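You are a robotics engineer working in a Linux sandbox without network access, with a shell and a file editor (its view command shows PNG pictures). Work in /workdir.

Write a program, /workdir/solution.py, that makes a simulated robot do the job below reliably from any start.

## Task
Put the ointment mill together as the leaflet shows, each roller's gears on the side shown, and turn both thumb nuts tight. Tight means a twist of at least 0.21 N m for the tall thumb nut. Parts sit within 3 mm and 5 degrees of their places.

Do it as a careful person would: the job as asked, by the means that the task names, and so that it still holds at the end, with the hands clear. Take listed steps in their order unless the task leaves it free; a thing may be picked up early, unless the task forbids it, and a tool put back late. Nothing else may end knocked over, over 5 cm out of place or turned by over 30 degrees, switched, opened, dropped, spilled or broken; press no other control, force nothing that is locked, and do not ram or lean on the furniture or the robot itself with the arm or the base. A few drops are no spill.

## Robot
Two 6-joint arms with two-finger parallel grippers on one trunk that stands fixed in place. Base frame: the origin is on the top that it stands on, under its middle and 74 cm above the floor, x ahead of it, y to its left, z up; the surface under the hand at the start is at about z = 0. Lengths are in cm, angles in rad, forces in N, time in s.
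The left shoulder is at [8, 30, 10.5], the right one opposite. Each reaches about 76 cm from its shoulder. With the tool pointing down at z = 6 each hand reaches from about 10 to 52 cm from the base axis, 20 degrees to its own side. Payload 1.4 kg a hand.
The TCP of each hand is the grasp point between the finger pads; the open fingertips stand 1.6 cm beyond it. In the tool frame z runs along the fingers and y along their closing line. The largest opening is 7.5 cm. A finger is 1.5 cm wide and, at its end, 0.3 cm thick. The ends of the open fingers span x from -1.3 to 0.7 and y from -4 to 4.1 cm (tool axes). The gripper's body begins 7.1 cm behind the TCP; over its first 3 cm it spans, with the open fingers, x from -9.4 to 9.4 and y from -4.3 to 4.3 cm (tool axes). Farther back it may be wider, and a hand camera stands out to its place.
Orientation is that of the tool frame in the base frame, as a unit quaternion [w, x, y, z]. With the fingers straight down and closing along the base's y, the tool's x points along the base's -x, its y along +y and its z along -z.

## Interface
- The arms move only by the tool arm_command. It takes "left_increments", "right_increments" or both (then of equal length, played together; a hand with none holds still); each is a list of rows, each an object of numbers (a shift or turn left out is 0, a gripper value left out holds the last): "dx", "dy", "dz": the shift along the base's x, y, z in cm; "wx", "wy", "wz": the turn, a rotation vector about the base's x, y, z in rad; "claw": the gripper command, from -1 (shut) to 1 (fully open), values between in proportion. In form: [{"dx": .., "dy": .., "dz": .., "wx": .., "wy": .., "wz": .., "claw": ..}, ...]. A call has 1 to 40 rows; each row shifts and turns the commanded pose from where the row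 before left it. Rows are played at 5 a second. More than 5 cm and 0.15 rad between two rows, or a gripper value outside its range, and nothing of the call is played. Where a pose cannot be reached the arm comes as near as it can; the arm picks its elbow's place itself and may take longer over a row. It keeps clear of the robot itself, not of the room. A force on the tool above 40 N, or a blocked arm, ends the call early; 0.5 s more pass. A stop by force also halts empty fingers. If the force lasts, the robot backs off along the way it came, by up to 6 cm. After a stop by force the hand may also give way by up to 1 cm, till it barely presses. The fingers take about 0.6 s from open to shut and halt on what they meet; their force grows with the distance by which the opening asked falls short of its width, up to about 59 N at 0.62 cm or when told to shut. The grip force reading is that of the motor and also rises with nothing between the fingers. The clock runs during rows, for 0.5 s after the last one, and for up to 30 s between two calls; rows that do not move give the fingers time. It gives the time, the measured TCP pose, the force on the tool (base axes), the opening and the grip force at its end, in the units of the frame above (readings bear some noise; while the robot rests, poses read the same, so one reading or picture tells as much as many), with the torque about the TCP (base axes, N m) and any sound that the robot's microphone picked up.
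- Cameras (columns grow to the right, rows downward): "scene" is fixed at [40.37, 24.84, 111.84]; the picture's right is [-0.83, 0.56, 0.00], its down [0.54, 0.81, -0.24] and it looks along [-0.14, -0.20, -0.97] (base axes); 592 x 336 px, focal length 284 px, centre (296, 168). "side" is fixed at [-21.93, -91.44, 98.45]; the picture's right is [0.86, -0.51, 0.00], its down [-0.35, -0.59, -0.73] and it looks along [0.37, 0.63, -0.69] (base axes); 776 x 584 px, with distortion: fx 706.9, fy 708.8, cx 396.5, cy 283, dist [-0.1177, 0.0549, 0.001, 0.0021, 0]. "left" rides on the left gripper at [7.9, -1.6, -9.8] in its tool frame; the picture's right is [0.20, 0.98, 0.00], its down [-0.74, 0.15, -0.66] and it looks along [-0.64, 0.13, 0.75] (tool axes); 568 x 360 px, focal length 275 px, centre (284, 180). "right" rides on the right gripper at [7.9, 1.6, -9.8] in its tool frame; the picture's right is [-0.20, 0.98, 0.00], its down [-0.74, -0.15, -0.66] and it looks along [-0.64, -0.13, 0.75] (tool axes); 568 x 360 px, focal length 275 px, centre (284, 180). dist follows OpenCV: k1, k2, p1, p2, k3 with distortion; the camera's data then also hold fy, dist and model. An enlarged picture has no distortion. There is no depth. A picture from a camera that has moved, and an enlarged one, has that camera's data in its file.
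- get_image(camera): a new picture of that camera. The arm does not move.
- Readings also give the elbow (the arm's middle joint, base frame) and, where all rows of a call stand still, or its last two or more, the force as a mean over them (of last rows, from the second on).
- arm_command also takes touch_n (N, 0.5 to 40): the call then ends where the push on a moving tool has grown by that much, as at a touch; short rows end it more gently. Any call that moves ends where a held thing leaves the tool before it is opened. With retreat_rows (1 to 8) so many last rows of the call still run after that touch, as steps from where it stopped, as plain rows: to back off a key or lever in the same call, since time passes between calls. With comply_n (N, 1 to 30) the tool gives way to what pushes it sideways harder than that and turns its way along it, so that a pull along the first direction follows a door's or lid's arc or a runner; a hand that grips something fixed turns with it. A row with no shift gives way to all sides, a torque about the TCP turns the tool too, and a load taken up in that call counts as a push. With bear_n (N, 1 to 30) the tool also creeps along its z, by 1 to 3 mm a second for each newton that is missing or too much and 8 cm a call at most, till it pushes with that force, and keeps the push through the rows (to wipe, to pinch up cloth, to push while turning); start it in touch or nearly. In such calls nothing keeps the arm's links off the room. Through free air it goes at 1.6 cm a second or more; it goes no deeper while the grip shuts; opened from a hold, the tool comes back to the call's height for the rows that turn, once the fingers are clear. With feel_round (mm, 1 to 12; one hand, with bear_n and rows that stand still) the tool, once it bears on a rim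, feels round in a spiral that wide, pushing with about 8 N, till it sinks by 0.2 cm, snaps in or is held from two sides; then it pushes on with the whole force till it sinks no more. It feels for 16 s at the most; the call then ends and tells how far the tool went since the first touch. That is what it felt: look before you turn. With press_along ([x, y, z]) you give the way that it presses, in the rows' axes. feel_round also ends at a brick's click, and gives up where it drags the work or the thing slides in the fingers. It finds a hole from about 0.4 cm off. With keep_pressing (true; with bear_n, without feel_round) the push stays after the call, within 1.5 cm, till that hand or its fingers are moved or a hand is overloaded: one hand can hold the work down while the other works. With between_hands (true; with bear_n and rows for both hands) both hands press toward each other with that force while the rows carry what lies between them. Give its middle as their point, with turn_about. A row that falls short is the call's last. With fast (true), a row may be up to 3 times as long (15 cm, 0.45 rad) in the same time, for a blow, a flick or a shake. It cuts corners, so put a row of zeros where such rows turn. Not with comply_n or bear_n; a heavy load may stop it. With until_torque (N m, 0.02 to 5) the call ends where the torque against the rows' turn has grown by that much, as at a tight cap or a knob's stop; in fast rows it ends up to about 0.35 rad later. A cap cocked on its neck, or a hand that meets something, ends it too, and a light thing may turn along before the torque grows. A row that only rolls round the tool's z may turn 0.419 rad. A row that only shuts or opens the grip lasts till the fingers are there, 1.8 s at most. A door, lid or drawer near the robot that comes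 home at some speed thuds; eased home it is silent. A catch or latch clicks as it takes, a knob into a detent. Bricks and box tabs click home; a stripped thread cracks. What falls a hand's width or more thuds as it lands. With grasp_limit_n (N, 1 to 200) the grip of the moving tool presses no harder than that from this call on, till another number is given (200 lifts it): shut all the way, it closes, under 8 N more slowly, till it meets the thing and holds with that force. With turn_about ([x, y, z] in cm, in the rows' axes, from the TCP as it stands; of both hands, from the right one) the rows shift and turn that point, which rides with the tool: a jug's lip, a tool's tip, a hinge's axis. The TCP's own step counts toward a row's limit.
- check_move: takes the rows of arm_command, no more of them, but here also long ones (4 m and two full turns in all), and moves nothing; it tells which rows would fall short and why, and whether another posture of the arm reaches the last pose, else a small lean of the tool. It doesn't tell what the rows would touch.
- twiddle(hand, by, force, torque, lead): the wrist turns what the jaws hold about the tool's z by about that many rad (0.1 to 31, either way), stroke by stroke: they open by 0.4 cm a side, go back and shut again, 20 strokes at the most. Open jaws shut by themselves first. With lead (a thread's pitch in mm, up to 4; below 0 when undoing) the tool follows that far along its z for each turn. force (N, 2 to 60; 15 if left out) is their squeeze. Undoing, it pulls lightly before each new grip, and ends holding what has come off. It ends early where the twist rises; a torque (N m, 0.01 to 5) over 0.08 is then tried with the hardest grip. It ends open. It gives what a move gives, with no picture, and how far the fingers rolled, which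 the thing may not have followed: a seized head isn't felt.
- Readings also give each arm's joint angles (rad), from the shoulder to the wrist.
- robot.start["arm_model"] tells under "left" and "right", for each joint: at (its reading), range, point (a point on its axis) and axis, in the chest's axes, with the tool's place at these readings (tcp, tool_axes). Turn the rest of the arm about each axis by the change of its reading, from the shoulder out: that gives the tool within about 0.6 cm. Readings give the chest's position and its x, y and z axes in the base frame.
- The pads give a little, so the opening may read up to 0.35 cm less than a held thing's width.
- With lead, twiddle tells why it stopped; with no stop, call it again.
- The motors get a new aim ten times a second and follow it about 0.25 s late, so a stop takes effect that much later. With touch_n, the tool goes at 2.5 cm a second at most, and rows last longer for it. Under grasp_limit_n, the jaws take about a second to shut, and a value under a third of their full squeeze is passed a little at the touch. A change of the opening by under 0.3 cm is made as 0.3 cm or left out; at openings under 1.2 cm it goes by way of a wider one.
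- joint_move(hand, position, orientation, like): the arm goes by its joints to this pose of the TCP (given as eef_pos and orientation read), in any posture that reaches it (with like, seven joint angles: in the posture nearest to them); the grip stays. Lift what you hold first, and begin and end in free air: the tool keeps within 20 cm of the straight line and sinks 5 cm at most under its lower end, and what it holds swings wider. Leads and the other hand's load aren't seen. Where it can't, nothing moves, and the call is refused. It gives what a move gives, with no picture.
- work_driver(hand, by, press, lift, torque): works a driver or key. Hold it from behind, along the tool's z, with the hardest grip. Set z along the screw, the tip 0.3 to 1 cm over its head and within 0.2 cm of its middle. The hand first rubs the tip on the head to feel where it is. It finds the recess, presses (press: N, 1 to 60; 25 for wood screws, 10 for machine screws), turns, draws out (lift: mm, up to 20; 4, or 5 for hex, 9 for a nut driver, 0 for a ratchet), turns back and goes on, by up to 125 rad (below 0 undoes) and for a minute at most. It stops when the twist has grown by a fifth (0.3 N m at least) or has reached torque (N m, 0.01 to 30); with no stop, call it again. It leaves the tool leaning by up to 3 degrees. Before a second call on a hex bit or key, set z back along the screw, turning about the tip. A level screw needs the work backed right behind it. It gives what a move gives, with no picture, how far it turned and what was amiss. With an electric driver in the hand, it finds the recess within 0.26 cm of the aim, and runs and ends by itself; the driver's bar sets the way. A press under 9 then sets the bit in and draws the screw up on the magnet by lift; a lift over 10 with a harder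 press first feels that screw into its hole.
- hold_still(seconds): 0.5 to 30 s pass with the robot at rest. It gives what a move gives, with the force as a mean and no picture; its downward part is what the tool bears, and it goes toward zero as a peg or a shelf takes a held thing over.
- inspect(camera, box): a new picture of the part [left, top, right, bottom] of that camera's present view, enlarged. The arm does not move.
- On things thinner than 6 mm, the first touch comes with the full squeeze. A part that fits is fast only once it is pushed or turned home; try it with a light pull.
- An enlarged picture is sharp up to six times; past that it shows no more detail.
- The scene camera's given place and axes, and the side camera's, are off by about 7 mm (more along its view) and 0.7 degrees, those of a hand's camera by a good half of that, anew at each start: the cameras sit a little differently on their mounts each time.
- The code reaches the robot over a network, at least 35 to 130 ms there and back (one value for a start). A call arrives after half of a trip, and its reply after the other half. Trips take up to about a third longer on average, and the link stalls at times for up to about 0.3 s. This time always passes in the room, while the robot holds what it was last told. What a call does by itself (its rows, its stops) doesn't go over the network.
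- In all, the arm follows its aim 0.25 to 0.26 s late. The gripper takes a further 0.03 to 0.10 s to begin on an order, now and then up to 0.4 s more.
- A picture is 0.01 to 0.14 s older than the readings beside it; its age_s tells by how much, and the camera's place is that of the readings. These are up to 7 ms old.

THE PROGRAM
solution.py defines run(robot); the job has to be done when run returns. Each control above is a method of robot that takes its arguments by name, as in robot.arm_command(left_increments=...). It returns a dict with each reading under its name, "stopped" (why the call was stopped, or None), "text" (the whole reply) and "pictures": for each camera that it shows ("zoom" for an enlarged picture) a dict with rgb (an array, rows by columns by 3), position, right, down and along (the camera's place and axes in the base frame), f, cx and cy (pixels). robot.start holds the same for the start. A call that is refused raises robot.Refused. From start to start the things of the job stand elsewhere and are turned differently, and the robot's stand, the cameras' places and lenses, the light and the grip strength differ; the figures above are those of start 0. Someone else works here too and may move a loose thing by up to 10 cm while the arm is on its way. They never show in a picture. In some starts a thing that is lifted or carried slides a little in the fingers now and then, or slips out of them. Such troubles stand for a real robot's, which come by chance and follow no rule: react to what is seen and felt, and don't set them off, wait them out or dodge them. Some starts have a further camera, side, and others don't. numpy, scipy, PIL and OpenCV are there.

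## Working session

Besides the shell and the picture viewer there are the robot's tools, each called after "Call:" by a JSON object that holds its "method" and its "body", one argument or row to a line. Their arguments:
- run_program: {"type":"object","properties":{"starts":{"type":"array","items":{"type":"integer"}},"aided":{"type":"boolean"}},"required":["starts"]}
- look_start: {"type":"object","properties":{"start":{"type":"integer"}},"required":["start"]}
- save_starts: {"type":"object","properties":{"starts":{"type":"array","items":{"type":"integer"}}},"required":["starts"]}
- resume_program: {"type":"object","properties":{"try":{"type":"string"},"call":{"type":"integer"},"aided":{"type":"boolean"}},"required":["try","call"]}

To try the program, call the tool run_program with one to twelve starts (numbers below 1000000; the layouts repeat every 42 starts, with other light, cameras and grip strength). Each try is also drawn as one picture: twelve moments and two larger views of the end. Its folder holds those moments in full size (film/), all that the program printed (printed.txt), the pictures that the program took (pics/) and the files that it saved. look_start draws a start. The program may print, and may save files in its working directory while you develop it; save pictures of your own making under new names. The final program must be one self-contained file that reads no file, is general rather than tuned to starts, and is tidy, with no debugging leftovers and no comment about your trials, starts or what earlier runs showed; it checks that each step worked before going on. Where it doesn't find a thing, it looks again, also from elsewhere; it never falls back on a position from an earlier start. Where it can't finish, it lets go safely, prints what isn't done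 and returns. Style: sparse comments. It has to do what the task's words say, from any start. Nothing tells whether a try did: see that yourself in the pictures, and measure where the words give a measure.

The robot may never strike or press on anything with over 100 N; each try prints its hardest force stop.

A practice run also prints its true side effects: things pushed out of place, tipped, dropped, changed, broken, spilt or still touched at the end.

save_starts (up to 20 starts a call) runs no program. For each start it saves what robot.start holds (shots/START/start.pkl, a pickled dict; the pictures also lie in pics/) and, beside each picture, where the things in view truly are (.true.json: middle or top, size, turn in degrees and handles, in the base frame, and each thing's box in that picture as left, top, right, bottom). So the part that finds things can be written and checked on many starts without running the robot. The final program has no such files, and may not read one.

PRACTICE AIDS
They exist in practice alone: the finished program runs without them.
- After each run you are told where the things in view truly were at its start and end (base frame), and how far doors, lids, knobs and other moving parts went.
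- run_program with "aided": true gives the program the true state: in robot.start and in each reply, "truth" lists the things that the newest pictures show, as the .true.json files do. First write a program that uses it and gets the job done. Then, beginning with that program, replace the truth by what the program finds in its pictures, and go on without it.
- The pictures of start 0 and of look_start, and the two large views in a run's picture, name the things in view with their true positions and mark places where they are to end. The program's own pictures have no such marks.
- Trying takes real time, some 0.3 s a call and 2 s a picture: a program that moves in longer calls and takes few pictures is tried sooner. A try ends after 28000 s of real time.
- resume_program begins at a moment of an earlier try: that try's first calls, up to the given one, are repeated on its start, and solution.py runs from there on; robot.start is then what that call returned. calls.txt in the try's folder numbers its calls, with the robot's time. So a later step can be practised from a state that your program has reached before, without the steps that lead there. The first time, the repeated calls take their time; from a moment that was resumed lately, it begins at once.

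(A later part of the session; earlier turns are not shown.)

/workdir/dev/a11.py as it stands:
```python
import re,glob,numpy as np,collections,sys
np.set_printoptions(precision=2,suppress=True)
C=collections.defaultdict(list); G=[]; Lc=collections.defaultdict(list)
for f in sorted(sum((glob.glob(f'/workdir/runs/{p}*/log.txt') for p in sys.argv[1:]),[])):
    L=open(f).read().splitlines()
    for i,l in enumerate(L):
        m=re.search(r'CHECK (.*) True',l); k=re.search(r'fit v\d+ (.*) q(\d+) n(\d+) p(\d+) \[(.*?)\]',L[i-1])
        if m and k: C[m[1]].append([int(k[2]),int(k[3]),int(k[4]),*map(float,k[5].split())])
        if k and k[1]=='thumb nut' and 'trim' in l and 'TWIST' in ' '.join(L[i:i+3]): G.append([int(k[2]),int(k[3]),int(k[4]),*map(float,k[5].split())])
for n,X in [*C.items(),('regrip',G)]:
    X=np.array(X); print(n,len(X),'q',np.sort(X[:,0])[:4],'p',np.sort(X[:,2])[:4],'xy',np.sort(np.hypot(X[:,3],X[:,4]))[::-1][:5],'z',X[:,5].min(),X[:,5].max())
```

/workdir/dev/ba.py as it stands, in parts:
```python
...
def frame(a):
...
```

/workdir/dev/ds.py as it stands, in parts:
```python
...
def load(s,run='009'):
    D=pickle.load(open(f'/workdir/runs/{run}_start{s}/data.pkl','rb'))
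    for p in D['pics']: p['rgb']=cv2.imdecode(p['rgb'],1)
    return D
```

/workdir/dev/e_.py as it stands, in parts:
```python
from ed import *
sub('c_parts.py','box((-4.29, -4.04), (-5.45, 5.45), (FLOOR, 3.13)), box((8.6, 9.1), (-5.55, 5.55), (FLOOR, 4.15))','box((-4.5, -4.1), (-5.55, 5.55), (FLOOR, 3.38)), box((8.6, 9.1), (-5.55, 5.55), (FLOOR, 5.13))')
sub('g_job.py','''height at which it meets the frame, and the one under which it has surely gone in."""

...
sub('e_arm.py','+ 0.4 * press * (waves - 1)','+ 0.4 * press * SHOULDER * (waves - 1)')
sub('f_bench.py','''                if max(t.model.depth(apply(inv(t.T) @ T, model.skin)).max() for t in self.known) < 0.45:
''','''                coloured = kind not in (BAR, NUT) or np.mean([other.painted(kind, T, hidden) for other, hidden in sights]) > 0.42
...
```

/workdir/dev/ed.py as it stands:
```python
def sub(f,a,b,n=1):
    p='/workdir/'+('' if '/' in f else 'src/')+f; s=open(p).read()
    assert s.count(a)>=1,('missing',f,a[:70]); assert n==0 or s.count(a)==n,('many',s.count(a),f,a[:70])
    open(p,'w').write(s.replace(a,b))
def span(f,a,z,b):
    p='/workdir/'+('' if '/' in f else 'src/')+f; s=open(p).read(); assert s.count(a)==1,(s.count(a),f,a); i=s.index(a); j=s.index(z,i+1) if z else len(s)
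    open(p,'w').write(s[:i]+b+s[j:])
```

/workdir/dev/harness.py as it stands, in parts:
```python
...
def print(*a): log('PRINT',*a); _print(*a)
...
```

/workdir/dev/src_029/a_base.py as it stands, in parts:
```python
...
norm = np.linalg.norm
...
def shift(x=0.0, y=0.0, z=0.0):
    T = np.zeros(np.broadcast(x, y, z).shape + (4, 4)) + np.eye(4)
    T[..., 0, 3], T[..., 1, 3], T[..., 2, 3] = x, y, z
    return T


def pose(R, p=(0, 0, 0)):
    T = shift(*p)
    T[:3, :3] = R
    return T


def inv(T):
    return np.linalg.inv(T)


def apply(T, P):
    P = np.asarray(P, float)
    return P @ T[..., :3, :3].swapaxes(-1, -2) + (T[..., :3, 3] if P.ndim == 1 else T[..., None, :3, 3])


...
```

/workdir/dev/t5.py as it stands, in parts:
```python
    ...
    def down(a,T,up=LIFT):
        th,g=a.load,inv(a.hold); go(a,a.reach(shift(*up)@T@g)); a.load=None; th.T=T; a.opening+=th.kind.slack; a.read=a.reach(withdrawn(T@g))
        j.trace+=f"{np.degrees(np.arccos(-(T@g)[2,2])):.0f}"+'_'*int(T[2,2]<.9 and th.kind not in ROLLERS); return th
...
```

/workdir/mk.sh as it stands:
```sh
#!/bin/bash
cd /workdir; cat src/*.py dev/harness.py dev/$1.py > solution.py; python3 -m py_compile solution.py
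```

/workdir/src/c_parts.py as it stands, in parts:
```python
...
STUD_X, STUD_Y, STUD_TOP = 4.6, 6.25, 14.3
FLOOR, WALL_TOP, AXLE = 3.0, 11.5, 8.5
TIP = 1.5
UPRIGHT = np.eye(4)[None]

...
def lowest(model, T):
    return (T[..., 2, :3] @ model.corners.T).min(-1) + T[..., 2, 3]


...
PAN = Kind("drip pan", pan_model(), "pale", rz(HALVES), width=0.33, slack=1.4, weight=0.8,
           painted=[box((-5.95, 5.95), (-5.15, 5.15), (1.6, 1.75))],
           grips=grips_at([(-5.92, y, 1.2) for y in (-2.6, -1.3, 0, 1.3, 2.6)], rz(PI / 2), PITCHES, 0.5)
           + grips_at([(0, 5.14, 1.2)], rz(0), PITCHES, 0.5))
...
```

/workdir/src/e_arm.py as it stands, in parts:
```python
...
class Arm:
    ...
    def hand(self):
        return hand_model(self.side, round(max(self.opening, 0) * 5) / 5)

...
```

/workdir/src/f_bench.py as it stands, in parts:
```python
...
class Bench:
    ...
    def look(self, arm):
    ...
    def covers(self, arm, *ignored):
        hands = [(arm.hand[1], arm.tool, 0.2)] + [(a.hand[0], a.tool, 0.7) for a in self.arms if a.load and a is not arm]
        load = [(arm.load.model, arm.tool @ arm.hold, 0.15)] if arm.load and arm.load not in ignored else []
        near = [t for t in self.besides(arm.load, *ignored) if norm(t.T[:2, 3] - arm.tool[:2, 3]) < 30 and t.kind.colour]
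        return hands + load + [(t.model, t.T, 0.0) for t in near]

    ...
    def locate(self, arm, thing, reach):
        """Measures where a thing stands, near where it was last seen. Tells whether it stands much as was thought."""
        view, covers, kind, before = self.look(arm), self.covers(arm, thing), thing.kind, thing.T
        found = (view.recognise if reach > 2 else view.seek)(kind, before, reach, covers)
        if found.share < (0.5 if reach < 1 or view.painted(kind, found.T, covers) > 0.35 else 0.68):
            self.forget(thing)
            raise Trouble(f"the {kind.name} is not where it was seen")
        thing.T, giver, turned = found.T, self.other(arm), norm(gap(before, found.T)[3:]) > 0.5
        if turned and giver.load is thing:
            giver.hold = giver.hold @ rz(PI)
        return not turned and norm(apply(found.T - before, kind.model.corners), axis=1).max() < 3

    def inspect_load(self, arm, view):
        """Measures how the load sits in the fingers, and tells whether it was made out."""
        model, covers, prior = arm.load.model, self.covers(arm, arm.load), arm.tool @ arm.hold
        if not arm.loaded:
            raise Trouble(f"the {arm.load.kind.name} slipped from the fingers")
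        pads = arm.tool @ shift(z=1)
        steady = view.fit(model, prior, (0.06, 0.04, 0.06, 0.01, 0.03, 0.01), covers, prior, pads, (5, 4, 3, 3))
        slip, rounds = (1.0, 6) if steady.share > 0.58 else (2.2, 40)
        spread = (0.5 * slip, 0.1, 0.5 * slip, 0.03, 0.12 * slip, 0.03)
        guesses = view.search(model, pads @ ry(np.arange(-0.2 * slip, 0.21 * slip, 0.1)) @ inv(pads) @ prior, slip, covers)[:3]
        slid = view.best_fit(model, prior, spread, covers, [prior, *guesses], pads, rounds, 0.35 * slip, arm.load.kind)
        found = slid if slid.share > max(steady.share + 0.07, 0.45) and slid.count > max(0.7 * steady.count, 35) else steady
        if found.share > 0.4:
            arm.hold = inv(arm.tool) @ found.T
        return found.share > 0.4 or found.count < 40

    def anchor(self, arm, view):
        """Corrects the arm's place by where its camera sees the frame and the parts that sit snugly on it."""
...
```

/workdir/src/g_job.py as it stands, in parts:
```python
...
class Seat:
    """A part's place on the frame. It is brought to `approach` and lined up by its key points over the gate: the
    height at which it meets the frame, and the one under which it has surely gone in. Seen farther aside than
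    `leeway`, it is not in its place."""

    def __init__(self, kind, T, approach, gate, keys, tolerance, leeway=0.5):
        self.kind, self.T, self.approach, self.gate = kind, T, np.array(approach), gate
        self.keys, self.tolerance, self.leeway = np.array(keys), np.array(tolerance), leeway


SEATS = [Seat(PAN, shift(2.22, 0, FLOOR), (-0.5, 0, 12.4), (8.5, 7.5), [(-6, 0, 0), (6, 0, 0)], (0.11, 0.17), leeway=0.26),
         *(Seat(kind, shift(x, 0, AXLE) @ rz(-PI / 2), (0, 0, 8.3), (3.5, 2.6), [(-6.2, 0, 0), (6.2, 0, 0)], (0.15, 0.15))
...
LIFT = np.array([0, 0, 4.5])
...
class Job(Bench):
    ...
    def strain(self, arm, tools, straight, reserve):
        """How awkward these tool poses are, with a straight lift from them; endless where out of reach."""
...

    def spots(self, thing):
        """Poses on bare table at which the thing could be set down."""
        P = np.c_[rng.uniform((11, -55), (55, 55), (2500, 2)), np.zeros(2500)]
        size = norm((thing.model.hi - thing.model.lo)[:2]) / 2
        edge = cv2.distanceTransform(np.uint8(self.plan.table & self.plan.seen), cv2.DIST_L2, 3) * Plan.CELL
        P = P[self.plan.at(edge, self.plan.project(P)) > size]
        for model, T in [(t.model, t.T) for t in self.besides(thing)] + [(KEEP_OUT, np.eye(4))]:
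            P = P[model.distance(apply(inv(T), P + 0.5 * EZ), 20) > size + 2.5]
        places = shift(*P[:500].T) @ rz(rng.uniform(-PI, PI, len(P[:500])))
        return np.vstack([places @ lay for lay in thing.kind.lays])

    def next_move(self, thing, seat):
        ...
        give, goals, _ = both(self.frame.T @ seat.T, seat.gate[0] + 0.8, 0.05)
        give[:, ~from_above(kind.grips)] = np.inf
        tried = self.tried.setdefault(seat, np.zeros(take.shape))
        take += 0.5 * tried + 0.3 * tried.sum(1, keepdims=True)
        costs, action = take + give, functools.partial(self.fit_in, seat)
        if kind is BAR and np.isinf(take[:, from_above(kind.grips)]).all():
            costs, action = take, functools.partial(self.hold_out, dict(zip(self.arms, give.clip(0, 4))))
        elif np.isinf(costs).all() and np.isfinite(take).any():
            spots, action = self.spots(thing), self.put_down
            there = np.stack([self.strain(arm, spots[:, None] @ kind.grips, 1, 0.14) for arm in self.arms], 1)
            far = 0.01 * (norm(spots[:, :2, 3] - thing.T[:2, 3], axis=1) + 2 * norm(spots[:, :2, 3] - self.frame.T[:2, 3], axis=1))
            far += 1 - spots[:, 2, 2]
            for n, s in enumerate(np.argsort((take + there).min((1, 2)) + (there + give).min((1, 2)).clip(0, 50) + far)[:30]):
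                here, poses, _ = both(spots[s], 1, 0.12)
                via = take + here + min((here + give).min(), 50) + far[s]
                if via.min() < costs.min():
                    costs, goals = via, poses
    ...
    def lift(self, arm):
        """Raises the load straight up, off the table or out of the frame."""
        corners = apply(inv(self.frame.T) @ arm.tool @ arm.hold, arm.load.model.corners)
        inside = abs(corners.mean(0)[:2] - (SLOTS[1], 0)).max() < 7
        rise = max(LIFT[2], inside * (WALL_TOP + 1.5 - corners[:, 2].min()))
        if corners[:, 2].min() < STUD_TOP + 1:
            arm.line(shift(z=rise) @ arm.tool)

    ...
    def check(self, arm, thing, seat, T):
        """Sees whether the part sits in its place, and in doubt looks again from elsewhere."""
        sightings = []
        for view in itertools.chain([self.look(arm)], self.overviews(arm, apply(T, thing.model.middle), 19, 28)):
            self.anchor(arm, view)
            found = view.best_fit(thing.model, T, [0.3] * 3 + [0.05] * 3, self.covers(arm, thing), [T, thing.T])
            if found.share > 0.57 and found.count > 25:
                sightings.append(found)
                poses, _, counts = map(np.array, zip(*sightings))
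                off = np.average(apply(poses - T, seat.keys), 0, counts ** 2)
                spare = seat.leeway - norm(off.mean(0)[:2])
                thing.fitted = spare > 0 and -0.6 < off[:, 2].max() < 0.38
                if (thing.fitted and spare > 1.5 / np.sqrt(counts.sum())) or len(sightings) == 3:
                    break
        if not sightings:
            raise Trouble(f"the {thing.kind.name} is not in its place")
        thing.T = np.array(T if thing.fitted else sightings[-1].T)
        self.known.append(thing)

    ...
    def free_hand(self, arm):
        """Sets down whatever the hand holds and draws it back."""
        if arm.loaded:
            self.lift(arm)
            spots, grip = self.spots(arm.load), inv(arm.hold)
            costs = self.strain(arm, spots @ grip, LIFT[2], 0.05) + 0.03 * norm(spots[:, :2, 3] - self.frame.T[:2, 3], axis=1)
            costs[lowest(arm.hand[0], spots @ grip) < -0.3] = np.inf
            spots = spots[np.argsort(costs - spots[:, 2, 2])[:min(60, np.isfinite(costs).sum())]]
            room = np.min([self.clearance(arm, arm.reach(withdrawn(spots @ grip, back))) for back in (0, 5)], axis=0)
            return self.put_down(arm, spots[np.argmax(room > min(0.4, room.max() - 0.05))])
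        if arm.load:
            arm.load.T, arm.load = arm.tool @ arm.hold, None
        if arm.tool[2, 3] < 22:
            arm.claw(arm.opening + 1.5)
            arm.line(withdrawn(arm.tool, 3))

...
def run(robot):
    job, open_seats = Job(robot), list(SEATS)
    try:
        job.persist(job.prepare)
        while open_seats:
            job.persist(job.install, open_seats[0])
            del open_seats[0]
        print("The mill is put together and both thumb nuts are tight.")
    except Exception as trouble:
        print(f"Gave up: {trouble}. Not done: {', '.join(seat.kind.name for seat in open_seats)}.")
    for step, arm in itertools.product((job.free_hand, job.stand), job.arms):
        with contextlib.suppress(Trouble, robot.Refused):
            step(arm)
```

```bash
cd /workdir/dev; cat > e1.py <<'E'
from ed import *
sub('f_bench.py','''        view, covers, kind, before = self.look(arm), self.covers(arm, thing), thing.kind, thing.T
''','''        view, covers, kind, before = self.look(arm), self.covers(arm, thing), thing.kind, thing.T
        if kind is PAN and norm(before[:3, 3] - apply(self.frame.T, POCKET)) < 1:  # the walls that hide it also mark its place
            self.anchor(arm, view)
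            return True
''')
sub('f_bench.py','''        slip, rounds = (1.0, 6) if steady.share > 0.58 else (2.2, 40)
''','''        if steady.count < 20:
            return True
        slip, rounds = (1.0, 6) if steady.share > 0.58 else (2.2, 40)
''')
sub('f_bench.py','''        found = slid if slid.share > max(steady.share + 0.07, 0.45) and slid.count > max(0.7 * steady.count, 35) else steady
''','''        plain = slid.count > max(0.7 * steady.count, 35) and slid.share > max(steady.share + 0.07, 0.4 + 6 / min(slid.count, 120))
        found = slid if plain else steady
''')
sub('c_parts.py','''FLOOR, WALL_TOP, AXLE = 3.0, 11.5, 8.5
''','''FLOOR, WALL_TOP, AXLE = 3.0, 11.5, 8.5
POCKET = (2.22, 0, FLOOR)
''')
sub('g_job.py','shift(2.22, 0, FLOOR)','shift(*POCKET)')
sub('g_job.py','''    def spots(self, thing):
        """Poses on bare table at which the thing could be set down."""''','''    def spots(self, thing, lays):
        """Poses on bare table at which the thing could be set down in one of these ways."""''')
sub('g_job.py','for lay in thing.kind.lays])','for lay in lays])')
sub('g_job.py','self.spots(thing), self.put_down','self.spots(thing, kind.lays), self.put_down')
sub('g_job.py','''        """Sets down whatever the hand holds and draws it back."""
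        if arm.loaded:
            self.lift(arm)
            spots, grip = self.spots(arm.load), inv(arm.hold)
            costs = self.strain(arm, spots @ grip, LIFT[2], 0.05) + 0.03 * norm(spots[:, :2, 3] - self.frame.T[:2, 3], axis=1)
            costs[lowest(arm.hand[0], spots @ grip) < -0.3] = np.inf
''','''        """Sets down whatever the hand holds, level if it can and else as it hangs, and draws the hand back."""
        if arm.loaded:
            self.lift(arm)
            grip, hanging = inv(arm.hold), pose((arm.tool @ arm.hold)[:3, :3])
            for lays in (arm.load.kind.lays, [shift(z=-lowest(arm.load.model, hanging)) @ hanging]):
                spots = self.spots(arm.load, lays)
                costs = self.strain(arm, spots @ grip, LIFT[2], 0.05) + 0.03 * norm(spots[:, :2, 3] - self.frame.T[:2, 3], axis=1)
                costs[lowest(arm.hand[0], spots @ grip) < -0.3] = np.inf
                if np.isfinite(costs).any():
                    break
''')
sub('g_job.py','with contextlib.suppress(Trouble, robot.Refused):\n            step(arm)','with contextlib.suppress(Exception):\n            step(arm)')
E
python3 e1.py; cd ..; grep -n "steady.count" src/f_bench.py; awk -F'#' '$1>1195 && $1<1375' runs/033_start207/log.txt | ./fl | cut -c1-150 | grep -v "follow\|grips" | head -70
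```

```text
320:        if steady.count < 20:
326:        plain = slid.count > max(0.7 * steady.count, 35) and slid.share > max(steady.share + 0.07, 0.4 + 6 / min(slid.count, 120))
1198 fit v84 drip pan q69 n187 p100 [0.22 0.32 0.31] [-6 -11 7]
1200 trim {} [-0.07 -0.24 -0.02] -> [-0.03 0.07 0.01] 1
1202 claw (0,) 0.24 [0.01 -0.06 -0. ]
1204 STOPPED stopped in row 9 (left hand): the held thing left the tool; the commanded pose is now the measured one
1205 TROUBLE the left arm stopped: stopped in row 9 (left hand): the held thing left the tool; the commanded pose is now the measured one
1206 claw (1.5,) 1.5 [0.01 -0.02 0.01]
1220 FRAMEFIT [-0.01 -0. 0. -0. 0. -0.01] 0.7269475256632572
1220 FRAMEFIT [0. 0.22 -0. -0. 0. -0. ] 0.7786634151823174
1220 identify v85 6s missing [] frame[-0.5 0.2]1 leaflet[-0.4 0.2]0 rack[-0.4 0.3]-0 red g[-0.4 0.2]-0 yellow[-0.4 0.2]-0 green[-0.5 0.2]-0 drip pan[-
1237 fit v86 ? q78 n24 [-0.48 -0.09 -0.33] [2 4 -1]
1241 fit v87 ? q51 n58 [-0.31 0.01 -0.2 ] [2 2 0]
1248 fit v88 ? q0 n0 [0. -0. 0.] [0 0 0]
1248 fit v86 drip pan q70 n142 p100 [0. 0. -0.] [0 0 0]
1248 fit v87 drip pan q52 n153 p100 [-0. -0. -0.] [0 0 0]
1248 fit v88 drip pan q53 n129 p100 [-0.01 -0. 0. ] [0 0 0]
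1248 HUNT 85 drip pan True 19s tilt 4 TRUE [-9.7 -19.5 0.9] yaw -169 tilt 0 
1248 MOVE drip pan left grip [-5.9 2.8 2.2] [-0. -0.17 -0.98] from [20.1 -4.4 -0.3] tilt 4 to [32.1 15.2 3. ] 1.0 fit_in
1289 claw (np.float64(3.93),) 3.88 [0.03 0.04 0. ]
1290 fit v89 drip pan q63 n192 p100 [0.29 -0.18 0.47] [-3 -1 -14]
1294 fit v90 drip pan q56 n190 p100 [0.07 0.06 0.14] [-5 -3 3]
1298 fit v91 drip pan q58 n186 p99 [-0.14 -0.13 0.04] [-13 4 27]
1301 trim {} [0.29 0.12 0.19] -> [0.04 0.07 0.13] 1
1302 claw (0,) 0.24 [0. -0.02 -0. ]
1306 fit v92 drip pan q47 n136 p99 [-0.03 0. 0.06] [-3 20 -1]
1306 load [-9.98 -19.5 4.61] TRUE [-9.8 -19.4 4.9] yaw -170 tilt 2 
1313 fit v93 ? q85 n508 [-0.1 -0.03 0.08] [-9 3 1]
1313 fit v93 drip pan q60 n136 p99 [0. 0. -0.01] [0 1 1]
1313 load [1.7 0.07 15.22] TRUE [1.7 0. 16. ] yaw -91 tilt 1 
1316 fit v94 ? q83 n507 [0.02 0.03 0.03] [-1 -2 0]
1316 fit v94 drip pan q59 n133 p100 [-0. 0.01 -0.01] [1 0 -1]
1316 load [1.47 0.09 12.38] TRUE [1.5 0. 13.2] yaw -91 tilt 2 
1316 trim {} [-0.19 0.06 -0.01] -> [-0.19 0.06 -0.01] 0
1318 trim {'coast': True} [-0.24 0.09 0.89] -> [-0.1 -0.02 0.92] 1
1320 fit v95 ? q84 n503 [0. -0.05 -0.01] [-1 -1 -1]
1320 fit v95 drip pan q60 n134 p100 [0.02 0. 0. ] [1 -1 0]
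1320 load [1.63 0.03 12.44] TRUE [1.6 0. 13.2] yaw -90 tilt 3 
1320 trim {} [-0.03 0.01 0.05] -> [-0.03 0.01 0.05] 0
1320 trim {'coast': True} [-0.08 0.03 0.94] -> [-0.08 0.03 0.94] 0
1322 dip 1.83 [0.19 -0.09 -1.89]
1323 fit v96 ? q84 n551 [-0.04 0.07 -0.01] [2 1 0]
1323 fit v96 drip pan q62 n90 p100 [-0.03 -0.06 -0. ] [-13 4 -6]
1323 load [1.66 -0.07 9.98] TRUE [1.7 -0.1 10.8] yaw -90 tilt 3 
1329 fit v97 ? q77 n376 [-0.1 -0.09 0.03] [1 -2 -3]
1329 fit v97 drip pan q47 n27 p96 [-0.01 -0. 0. ] [0 0 2]
1329 load [1.61 0.17 3.89] TRUE [1.7 0.1 4.7] yaw -90 tilt 1 
1333 fit v98 ? q75 n404 [0.06 0.05 -0.02] [0 -1 1]
1333 fit v98 drip pan q0 n9 p92 [-0. 0. -0.] [0 0 0]
1333 load [2.18 -0.18 4.03] TRUE [2.2 -0.2 4.9] yaw -90 tilt 2 
1333 trim {} [-0.28 -0. 0.06] -> [-0.28 -0. 0.06] 0
1335 trim {'coast': True} [-0.04 -0.18 0.93] -> [0.14 -0.15 1.02] 1
1336 fit v99 ? q75 n410 [-0.01 0.04 0.03] [-1 0 2]
1336 fit v99 drip pan q0 n5 p93 [0. -0. 0.] [0 0 0]
1336 load [2.36 -0.19 4.09] TRUE [2.4 -0.2 4.9] yaw -90 tilt 2 
1336 trim {} [-0.1 -0.01 0.12] -> [-0.1 -0.01 0.12] 0
1336 trim {'coast': True} [0.15 -0.18 0.99] -> [0.15 -0.18 0.99] 0
1339 dip 1.3 [-0.19 0.03 -0.8 ]
1340 fit v100 ? q75 n366 [-0.06 -0.06 -0.08] [2 3 -3]
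1340 fit v100 drip pan q0 n4 p94 [-0. 0. 0.] [0 0 0]
1340 load [2.17 -0.05 3.11] TRUE [2.2 -0.1 3.9] yaw -90 tilt 0 
1343 claw (np.float64(1.73),) 1.75 [0. -0. 0.03]
1346 fit v101 ? q81 n634 [0.08 0.07 0.01] [-3 2 3]
1346 fit v101 drip pan q77 n82 p85 [0. -0.03 0.44] [-5 -70 -12]
1357 fit v102 ? q83 n555 [0.06 0.09 -0.07] [5 -3 0]
1357 fit v102 drip pan q74 n121 p100 [-0.03 -0.07 0.3 ] [6 0 -7]
1369 fit v103 ? q86 n550 [-0.02 -0.05 0.1 ] [-4 6 -3]
1369 fit v103 drip pan q68 n149 p100 [-0.01 -0.09 0.31] [14 2 -4]
1369 CHECK drip pan False looks 3 TRUE [2.2 -0.1 3.9] yaw -90 tilt 0 
1369 MOVE drip pan right grip [-5.9 0.8 2.1] [0. 0.5 -0.87] from [32.1 15.2 3.3] tilt 1 to [32.1 15.2 3. ] 1.0 fit_in
```

```bash
cd /workdir; python3 dev/a11.py 027 029 033 | cut -c1-200; for f in runs/033_*/log.txt; do grep -B12 "CHECK drip" $f | awk '/claw/{b=""} /fit v.* drip pan/{sub(/.*pan /,""); b=b" | "$0} /CHECK/{match($0,/TRUE \[[^]]*\]/); print substr($0,RSTART+5,RLENGTH-5) b; b=""}'; done | sed 's/ p[0-9]* / /g' | cut -c1-170
```

```text
drip pan 44 q [62. 72. 72. 72.] p [86. 87. 88. 91.] xy [0.49 0.36 0.31 0.29 0.27] z -0.27 0.35
red roller 24 q [76. 79. 79. 80.] p [73. 74. 74. 74.] xy [0.32 0.29 0.24 0.24 0.23] z -0.14 -0.02
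yellow roller 24 q [74. 75. 75. 76.] p [50. 56. 62. 67.] xy [0.26 0.22 0.22 0.2  0.2 ] z -0.07 0.03
green roller 24 q [76. 77. 78. 79.] p [12. 14. 14. 14.] xy [0.28 0.25 0.23 0.23 0.18] z -0.13 0.22
bearing bar 47 q [69. 72. 74. 74.] p [33. 36. 39. 40.] xy [0.28 0.2  0.19 0.17 0.16] z -0.07 0.25
hopper 23 q [81. 84. 84. 84.] p [97. 98. 98. 98.] xy [0.12 0.12 0.11 0.11 0.1 ] z 0.05 0.19
thumb nut 61 q [37. 68. 75. 76.] p [ 1. 81. 82. 82.] xy [0.63 0.48 0.46 0.34 0.33] z -0.18 0.27
chute 23 q [79. 81. 82. 82.] p [92. 95. 96. 96.] xy [0.17 0.13 0.12 0.11 0.09] z -0.04 0.14
regrip 842 q [36. 38. 40. 41.] p [ 1.  5. 19. 36.] xy [0.57 0.42 0.36 0.33 0.32] z -0.25 0.35
[2.1 -0.1 3.9] | q72 n89 [0.11 -0.05 0.06] [2 19 -1] | q84 n87 [-0.07 0.13 -0.1 ] [-7 -9 8]
[2.3 -0.1 3.9] | q79 n85 [-0. -0.18 -0.07] [-9 2 -3] | q76 n140 [0.09 -0.1 0.25] [-7 11 -3]
[2.3 0.2 3.9] | q88 n100 [-0.04 0.02 -0.09] [-5 0 1]
[2.2 0.2 3.9] | q83 n62 [-0.28 -0.06 -0.05] [9 5 -4] | q78 n126 [-0.05 -0.1 0.35] [5 -2 5]
[2.4 -0.1 3.9] | q86 n56 [0.06 -0.02 0.04] [-7 0 1] | q74 n140 [0.06 -0.07 0.04] [24 -6 -5]
[2.2 -0.1 3.9] | q73 n92 [0.13 -0.04 0.02] [-3 10 10] | q72 n124 [0.02 -0.04 0.23] [-3 7 4]
[2.3 -0.1 3.9] | q83 n54 [0.02 0.01 -0. ] [-2 -5 7]
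[2.2 0.2 3.9] | q85 n89 [-0.11 0.05 -0.08] [-3 -3 -1] | q80 n144 [0.06 0.3 -0.19] [12 2 -7] | q72 n129 [0.03 0.21 0.02] [-11 -7 -11]
[2.3 0. 3.9] | q75 n96 [-0.06 0.14 -0.1 ] [9 -3 0] | q80 n144 [0.03 0.02 0.23] [-19 7 -8]
[2.3 -0.2 3.9] | q75 n63 [0.03 -0.09 0.08] [-22 -12 -12] | q82 n151 [-0.05 -0.03 -0.11] [-38 0 -8]
[2.4 0.1 3.9] | q78 n103 [0.05 -0.07 -0.12] [-8 -1 8]
[2.4 -0.1 3.9] | q67 n76 [0.12 -0.05 0.06] [-2 -6 -13] | q77 n121 [0.04 -0.01 -0.27] [22 -5 -5]
[2.3 -0.2 3.9] | q82 n61 [-0.03 -0.05 0.09] [-12 -4 9] | q72 n147 [-0.1 -0.03 -0.2 ] [-11 7 9]
[2.2 0.2 3.9] | q84 n106 [-0.11 0.13 0.12] [24 -11 10] | q78 n176 [0.08 0.16 -0.17] [-33 -13 2]
[2.3 0.2 3.9] | q86 n111 [-0.03 0.04 -0.12] [-11 1 7]
[2.3 -0.1 3.9] | q76 n67 [-0.04 0.02 0.14] [9 -3 -11]
[2.3 0.1 3.9] | q75 n37 [-0.31 -0. 0.05] [-6 52 -6] | q73 n142 [0.18 0.01 -0.23] [-9 1 7]
[2.2 -0.1 3.9] | q77 n82 [0. -0.03 0.44] [-5 -70 -12] | q74 n121 [-0.03 -0.07 0.3 ] [6 0 -7] | q68 n149 [-0.01 -0.09 0.31] [14 2 -4]
[2.3 0. 3.9] | q77 n58 [-0.04 0.17 -0.09] [12 7 21] | q74 n132 [0.01 0.02 0.28] [14 1 17]
[2.4 0. 3.9] | q75 n99 [0.26 -0.11 0.07] [0 24 -4] | q76 n121 [0.04 -0.01 -0.02] [-6 13 4]
[2.4 0. 3.9] | q73 n95 [0.11 0.04 -0.1 ] [24 3 2] | q76 n144 [0.13 -0.04 0.27] [8 -6 -4]
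```

```bash
cd /workdir/dev; cat > e1.py <<'E'
from ed import *
sub('g_job.py','''Seen farther aside than
    `leeway`, it is not in its place."""''','''Seen farther aside or higher
    than its leeway, it is not in its place."""''')
sub('g_job.py','leeway=0.5):','leeway=(0.5, 0.38)):')
sub('g_job.py','leeway=0.26)','leeway=(0.26, 0.7))')
sub('g_job.py','spare = seat.leeway - norm','spare = seat.leeway[0] - norm')
sub('g_job.py','off[:, 2].max() < 0.38','off[:, 2].max() < seat.leeway[1]')
E
python3 e1.py; cd ..; cat dev/x2.py; ./mk.sh x2
```

```text
def main(robot,b):
    if b is None:
        b=Job(robot); b.done=CFG.get('first',0); b.persist(b.prepare)
    for seat in SEATS[b.done:]:
        b.tried.clear(); b.placed.clear(); b.arms[0].rest(); checkpoint(b,b.done)
        b.persist(b.install,seat)
        b.done+=1
    for arm in b.arms: b.stand(arm)
    log('DONE')
```

```bash
cd /workdir; cat src/b_geom.py; cat src/*.py > /tmp/all.py; awk '{l=length($0); if(l>120)a++; if(l>130)b++; if(l>140)c++} END{print a,b,c,NR}' /tmp/all.py; python3 - <<'E'
import re,collections,ast
s=open('/tmp/all.py').read()
t=ast.parse(s)
c=collections.Counter(re.findall(r'[A-Za-z_]\w*',s))
defs=set()
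for n in ast.walk(t):
    if isinstance(n,(ast.FunctionDef,ast.ClassDef)): defs.add(n.name)
    if isinstance(n,ast.Name) and isinstance(n.ctx,ast.Store): defs.add(n.id)
    if isinstance(n,ast.Attribute) and isinstance(n.ctx,ast.Store): defs.add(n.attr)
    if isinstance(n,ast.arg): defs.add(n.arg)
loads=set()
for n in ast.walk(t):
    if isinstance(n,ast.Name) and isinstance(n.ctx,ast.Load): loads.add(n.id)
    if isinstance(n,ast.Attribute) and isinstance(n.ctx,ast.Load): loads.add(n.attr)
print(sorted(defs-loads))
for f in ast.walk(t):
    if isinstance(f,ast.FunctionDef):
        st={n.id for n in ast.walk(f) if isinstance(n,ast.Name) and isinstance(n.ctx,ast.Store)}|{a.arg for a in f.args.args}
        ld={n.id for n in ast.walk(f) if isinstance(n,ast.Name) and isinstance(n.ctx,ast.Load)}
        u=st-ld-{'_','self'}
        if u: print(f.name,u)
E
```

```text
# ---------------------------------------------------------------- solid models

class Solid:
    """The convex hull of some points. The edges of a smooth one show only on its outline."""

    def __init__(self, corners, bevel=0.03, smooth=False):
        self.corners, self.style = np.array(corners, float), (bevel, smooth)
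        hull = ConvexHull(self.corners)
        self.planes = np.unique(hull.equations.round(6), axis=0)
        self.edges = []
        for i, others in enumerate(hull.neighbors):
            for j in others[others > i]:
                n1, n2 = hull.equations[[i, j], :3]
                if n1 @ n2 < 0.9999:
                    crease = n1 @ n2 < 0.8 and not smooth
                    self.edges.append((*self.corners[np.intersect1d(*hull.simplices[[i, j]])], n1, n2, bevel, crease))


def prism(polygon, axis, lo, hi, **options):
    """A polygon drawn out along an axis; its coordinates are the two axes that follow."""
    return Solid([np.roll((w, u, v), axis) for u, v in polygon for w in (lo, hi)], **options)


def box(x, y, z, **options):
    return Solid(list(itertools.product(x, y, z)), **options)


def circle(centre, radius, n):
    a = np.arange(n) * 2 * PI / n
    return np.c_[np.cos(a), np.sin(a)] * radius * (1 + 2.5 / n ** 2) + centre


def drum(centre, radius, axis, lo, hi, **options):
    return prism(circle(centre, radius, 12 if radius < 0.8 else 28), axis, lo, hi, **options)


def rim(centre, radius, z):
    """The edges round the mouth of an upright hole."""
    ring = np.c_[circle(centre, radius, 14), np.full(14, z)]
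    return [(a, b, EZ, EZ, 0.0, True) for a, b in zip(ring, np.roll(ring, -1, 0))]


class Model:
    """A union of solids, with points strewn along its edges."""

    def __init__(self, solids, extra=(), step=0.3):
        self.solids = solids
        planes = np.vstack([s.planes for s in solids]).astype(np.float32)
        self.normals, self.offsets = planes[:, :3].T.copy(), planes[:, 3]
        self.first = np.cumsum([0] + [len(s.planes) for s in solids[:-1]])
        self.corners = np.vstack([s.corners for s in solids])
        self.lo, self.hi = self.corners.min(0), self.corners.max(0)
        self.middle, self.radius = (self.lo + self.hi) / 2, norm(self.hi - self.lo) / 2
        rows = []
        for a, b, n1, n2, *style in [edge for s in solids for edge in s.edges] + list(extra):
            length = norm(b - a)
            n = max(1, round(length / step / max(1.0, (length / 3) ** 0.5)))
            rows += [np.r_[a + (b - a) * (i + 0.5) / n, (b - a) / length, n1, n2, style] for i in range(n)]
        rows = np.array(rows)
        p, n1, n2 = rows[:, :3], rows[:, 6:9], rows[:, 9:12]
        dot = (n1 * n2).sum(1, keepdims=True)
        (under1, over1), (under2, over2) = ([self.depth(p + 0.04 * unit(a - dot * b) + lift * b) > 0
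                                             for lift in (-0.004, 0.004)] for a, b in ((n1, n2), (n2, n1)))
        drawn_on = dot[:, 0] > 0.9999
        keep = drawn_on | ~((under1 & ~over1) | (under2 & ~over2) | (under1 & under2))
        self.p, self.t, self.n1, self.n2, self.bevel, crease = np.split(rows[keep], (3, 6, 9, 12, 13), axis=1)
        self.crease = crease[:, 0] > 0

    def depth(self, P):
        """How far points lie inside; outside it is below 0 by at most the distance."""
        return -np.maximum.reduceat(np.float32(P) @ self.normals + self.offsets, self.first, axis=1).min(1)

    def distance(self, P, reach):
        """How far points are from it; beyond the reach, from its bounding box."""
        d = norm(np.maximum(np.maximum(self.lo - P, P - self.hi), 0), axis=1)
        near = np.flatnonzero(d < reach)
        for i in np.array_split(near, 1 + len(near) // 4000):
            d[i] = np.maximum(np.where(d[i] > 0, d[i], -np.inf), -self.depth(P[i]))
        return d

    def skin(self):
        grid = np.stack(np.meshgrid(*(np.arange(a + 0.1, b, 1.5) for a, b in zip(self.lo, self.hi))), -1).reshape(-1, 3)
        P = np.vstack([self.corners, self.p, grid[abs(self.depth(grid) - 0.5) < 0.5]])
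        return P[np.unique((P / 0.7).round(), axis=0, return_index=True)[1]]

    def surface(self):
        faces = np.vstack([s.corners[ConvexHull(s.corners).simplices] for s in self.solids])
        areas = norm(np.cross(faces[:, 1] - faces[:, 0], faces[:, 2] - faces[:, 0]), axis=1)
        return (rng.choice(faces, 800, p=areas / areas.sum()) * rng.dirichlet((1, 1, 1), 800)[..., None]).sum(1)

    def hides(self, eye, P, grow=0.0):
        """Which of the points it covers, seen from the eye."""
        length = norm(eye - P, axis=1, keepdims=True)
        ray = (eye - P) / length
        hidden = np.zeros(len(P), bool)
        near = np.flatnonzero(norm(np.cross(ray, self.middle - P), axis=1) < self.radius + grow)
        rate = np.float32(ray[near]) @ self.normals
        rate[rate == 0] = 1e-9
        t = (np.float32(grow - 0.004) - self.offsets - np.float32(P[near]) @ self.normals) / rate
        enter = np.maximum.reduceat(np.where(rate < 0, t, -np.inf), self.first, axis=1)
        leave = np.minimum.reduceat(np.where(rate > 0, t, np.inf), self.first, axis=1)
        hidden[near] = (np.maximum(enter, 0.12) < np.minimum(leave, length[near])).any(1)
        return hidden

    def outline(self, eye, every=1):
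        """Points and directions of the edges that show from the eye."""
        view = eye - self.p
        f1, f2 = (view * self.n1).sum(1) > 0, (view * self.n2).sum(1) > 0
        i = np.flatnonzero((f1 != f2) | (f1 & self.crease))[::every]
        i = i[~self.hides(eye, self.p[i])]
        n1, n2, t = self.n1[i], self.n2[i], self.t[i]
        across = unit(np.cross(t, view[i]))
        sign = np.where((across * (n1 + n2)).sum(1, keepdims=True) < 0, -1, 1)
        out = np.where((f1 != f2)[i, None], across * sign, unit(n1 + n2))
        return self.p[i] + self.bevel[i] * (out - (n1 + n2) / (1 + (n1 * n2).sum(1, keepdims=True))), t * sign


def joined(parts):
    """One model of several, each with its pose."""
    return Model([Solid(apply(T, solid.corners), *solid.style) for model, T in parts for solid in model.solids])


74 19 2 1755
['EX', 'EY', '_', 'force']
guesses {'labels'}
```

```bash
cd /workdir; awk 'length($0)>128{print FILENAME":"FNR": "$0}' src/*.py | cut -c5-; for f in src/*.py; do tail -3 $f | cat -A | cut -c1-30; echo --; done
```

```text
c_parts.py:18:     return Solid([(*p, z) for radius, z in ((0.28, foot), (0.28, top - taper), (tip, top)) for p in circle(centre, radius, 12)], smooth=True)
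c_parts.py:53:     return Model([prism([outer[i - 1], outer[i], inner[i], inner[i - 1]], 2, 0.05, 1.78, bevel=0.13, smooth=True) for i in range(12)]
c_parts.py:141: FULL_RACK = Kind("rack", Model(RACK.model.solids + [drum(T[1:3, 3], 2.08, 0, -5.22, 5.22, bevel=0.25) for T in CRADLES]), "pale")
c_parts.py:157: NUT = Kind("thumb nut", nut_model(), "black", rz(ALL_ROUND), ry([0, NUT_LEAN, PI / 2, PI]), ry([0, NUT_LEAN, -NUT_LEAN, 1.9, -1.9]),
c_parts.py:158:            grips_at([(0, 0, 2.35)], rz(0), range(-110, 111, 10), 0.5, [0]) + grips_at([(0, 0, 2)], rz(0), range(120, 241, 10), 0.4, [0]),
d_view.py:88:         self.slopes *= ~grown(known, 3) & ~grown(self.fingers, 5) & (grown(self.colours[kind.colour], 6) | (kind not in (BAR, NUT)))
d_view.py:123:             slope = np.c_[normals, -(normals * C[:, :2]).sum(1) / C[:, 2]] * self.f / C[:, 2:] @ (inv(self.camera) @ moved)[:3, :3]
d_view.py:132:             share = (np.exp(-0.5 * (offsets - (J @ d)[:, None]) ** 2) * np.minimum(strengths / 0.6, 1)).max(1).sum() / (len(P) + 4)
d_view.py:196:             return found._replace(T=max(found.T @ rz(HALVES), key=lambda way: self.hole(way, covers) + 0.001 * way[:, 0] @ T[:, 0]))
d_view.py:253:         layers = [(kind.painted, self.colours[kind.colour])] + [(kind.model, ~self.colours["bare"])] * (kind.painted is not kind.model)
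d_view.py:269:                 suits = sum(cv2.matchTemplate(w, s, cv2.TM_CCORR) / (s.sum() + 1) for w, s in zip(windows, shapes)) / len(layers)
f_bench.py:4:                  + [solid for s in BOTH for solid in (box((2, 10), (19.5 * s, 40.5 * s), (0, 1)), drum((6, 30 * s), 5, 2, 0, 13))])
f_bench.py:53:         P = np.concatenate([apply(frames[3], points)] + [apply(T, link.skin[::12]) for link, T in zip(LINKS[1:], frames[1:])], 1)
f_bench.py:82:                 fine[fine] = self.clearance(arm, q[fine], coarse=True) > np.minimum((at_ends - 0.25 + 0.1 * berth * away[fine]).min(1), berth)
f_bench.py:99:         nodes += rng.uniform(0.1, 1.3, (700, 1)) * rng.normal((0, -0.25, -0.3, 0, 0, 0), (0.2, 0.35, 0.35, 0.3, 0.25, 0.4), (700, 6))
f_bench.py:174:         strange = ~grown(plan.colours["bare"] | plan.shade([(t.model, t.T) for t in self.things], 8) | ~plan.seen | ~plan.table, 8)
f_bench.py:190:             on_rack = any(model is RACK.model and model.depth(apply(inv(at) @ T, [0.15 * EZ]))[0] > 0 for model, at, _ in covers)
f_bench.py:258:             gaps = [gap(self.frame.T @ middle, arm.fk(read + arm.offset) @ arm.mount @ seen @ middle) for arm, read, seen in sights]
f_bench.py:326:         plain = slid.count > max(0.7 * steady.count, 35) and slid.share > max(steady.share + 0.07, 0.4 + 6 / min(slid.count, 120))
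f_bench.py:363:         turned = rx(ways[0]) @ ry(ways[1]) @ rz(ways[2] + np.arctan2(thing.T[1, 0], thing.T[0, 0])) @ rests @ shift(*-model.middle)
f_bench.py:379:                 coloured = kind not in (BAR, NUT) or np.mean([other.painted(kind, T, hidden) for other, hidden in sights]) > 0.42
g_job.py:16:          *(Seat(BAR, shift(SLOTS[1], STUD_Y * s, WALL_TOP - 2.4), (0, 0, 6), (2.8, 2.0), [(2.1, 0, 2.4), (-1, 0, 2.4)], (0.12, 0.12))
g_job.py:60:         cost = 0.15 / (0.1 + abs(left)) + 0.3 * q[0, ..., 4] ** 2 + 2 * (1 + tools[..., 2, 2]) + across * (arm.side * tools[..., 1, 3] < 0)
g_job.py:76:                     way = [tools[fit, i], withdrawn(tools[fit, i], 2), withdrawn(tools[fit, i]), shift(*LIFT / 2) @ tools[fit, i]]
g_job.py:78:                     room = self.clearance(arm, q.reshape(-1, 6), kind.width(kind.grips[i]) + kind.slack, thing).reshape(4, -1).min(0)
g_job.py:115:             far = 0.01 * (norm(spots[:, :2, 3] - thing.T[:2, 3], axis=1) + 2 * norm(spots[:, :2, 3] - self.frame.T[:2, 3], axis=1))
g_job.py:398:                 costs = self.strain(arm, spots @ grip, LIFT[2], 0.05) + 0.03 * norm(spots[:, :2, 3] - self.frame.T[:2, 3], axis=1)
    return shift(*point) @ T @
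$
$
--
    return Model([Solid(apply(
$
$
--
LOOSE = (*ROLLERS, PAN, CHUTE,
$
$
--
            return max(T @ rz(
$
$
--
        self.note(self.robot.h
$
$
--
            self.things = self
$
$
--
    for step, arm in itertools
        with contextlib.suppre
            step(arm)$
--
```

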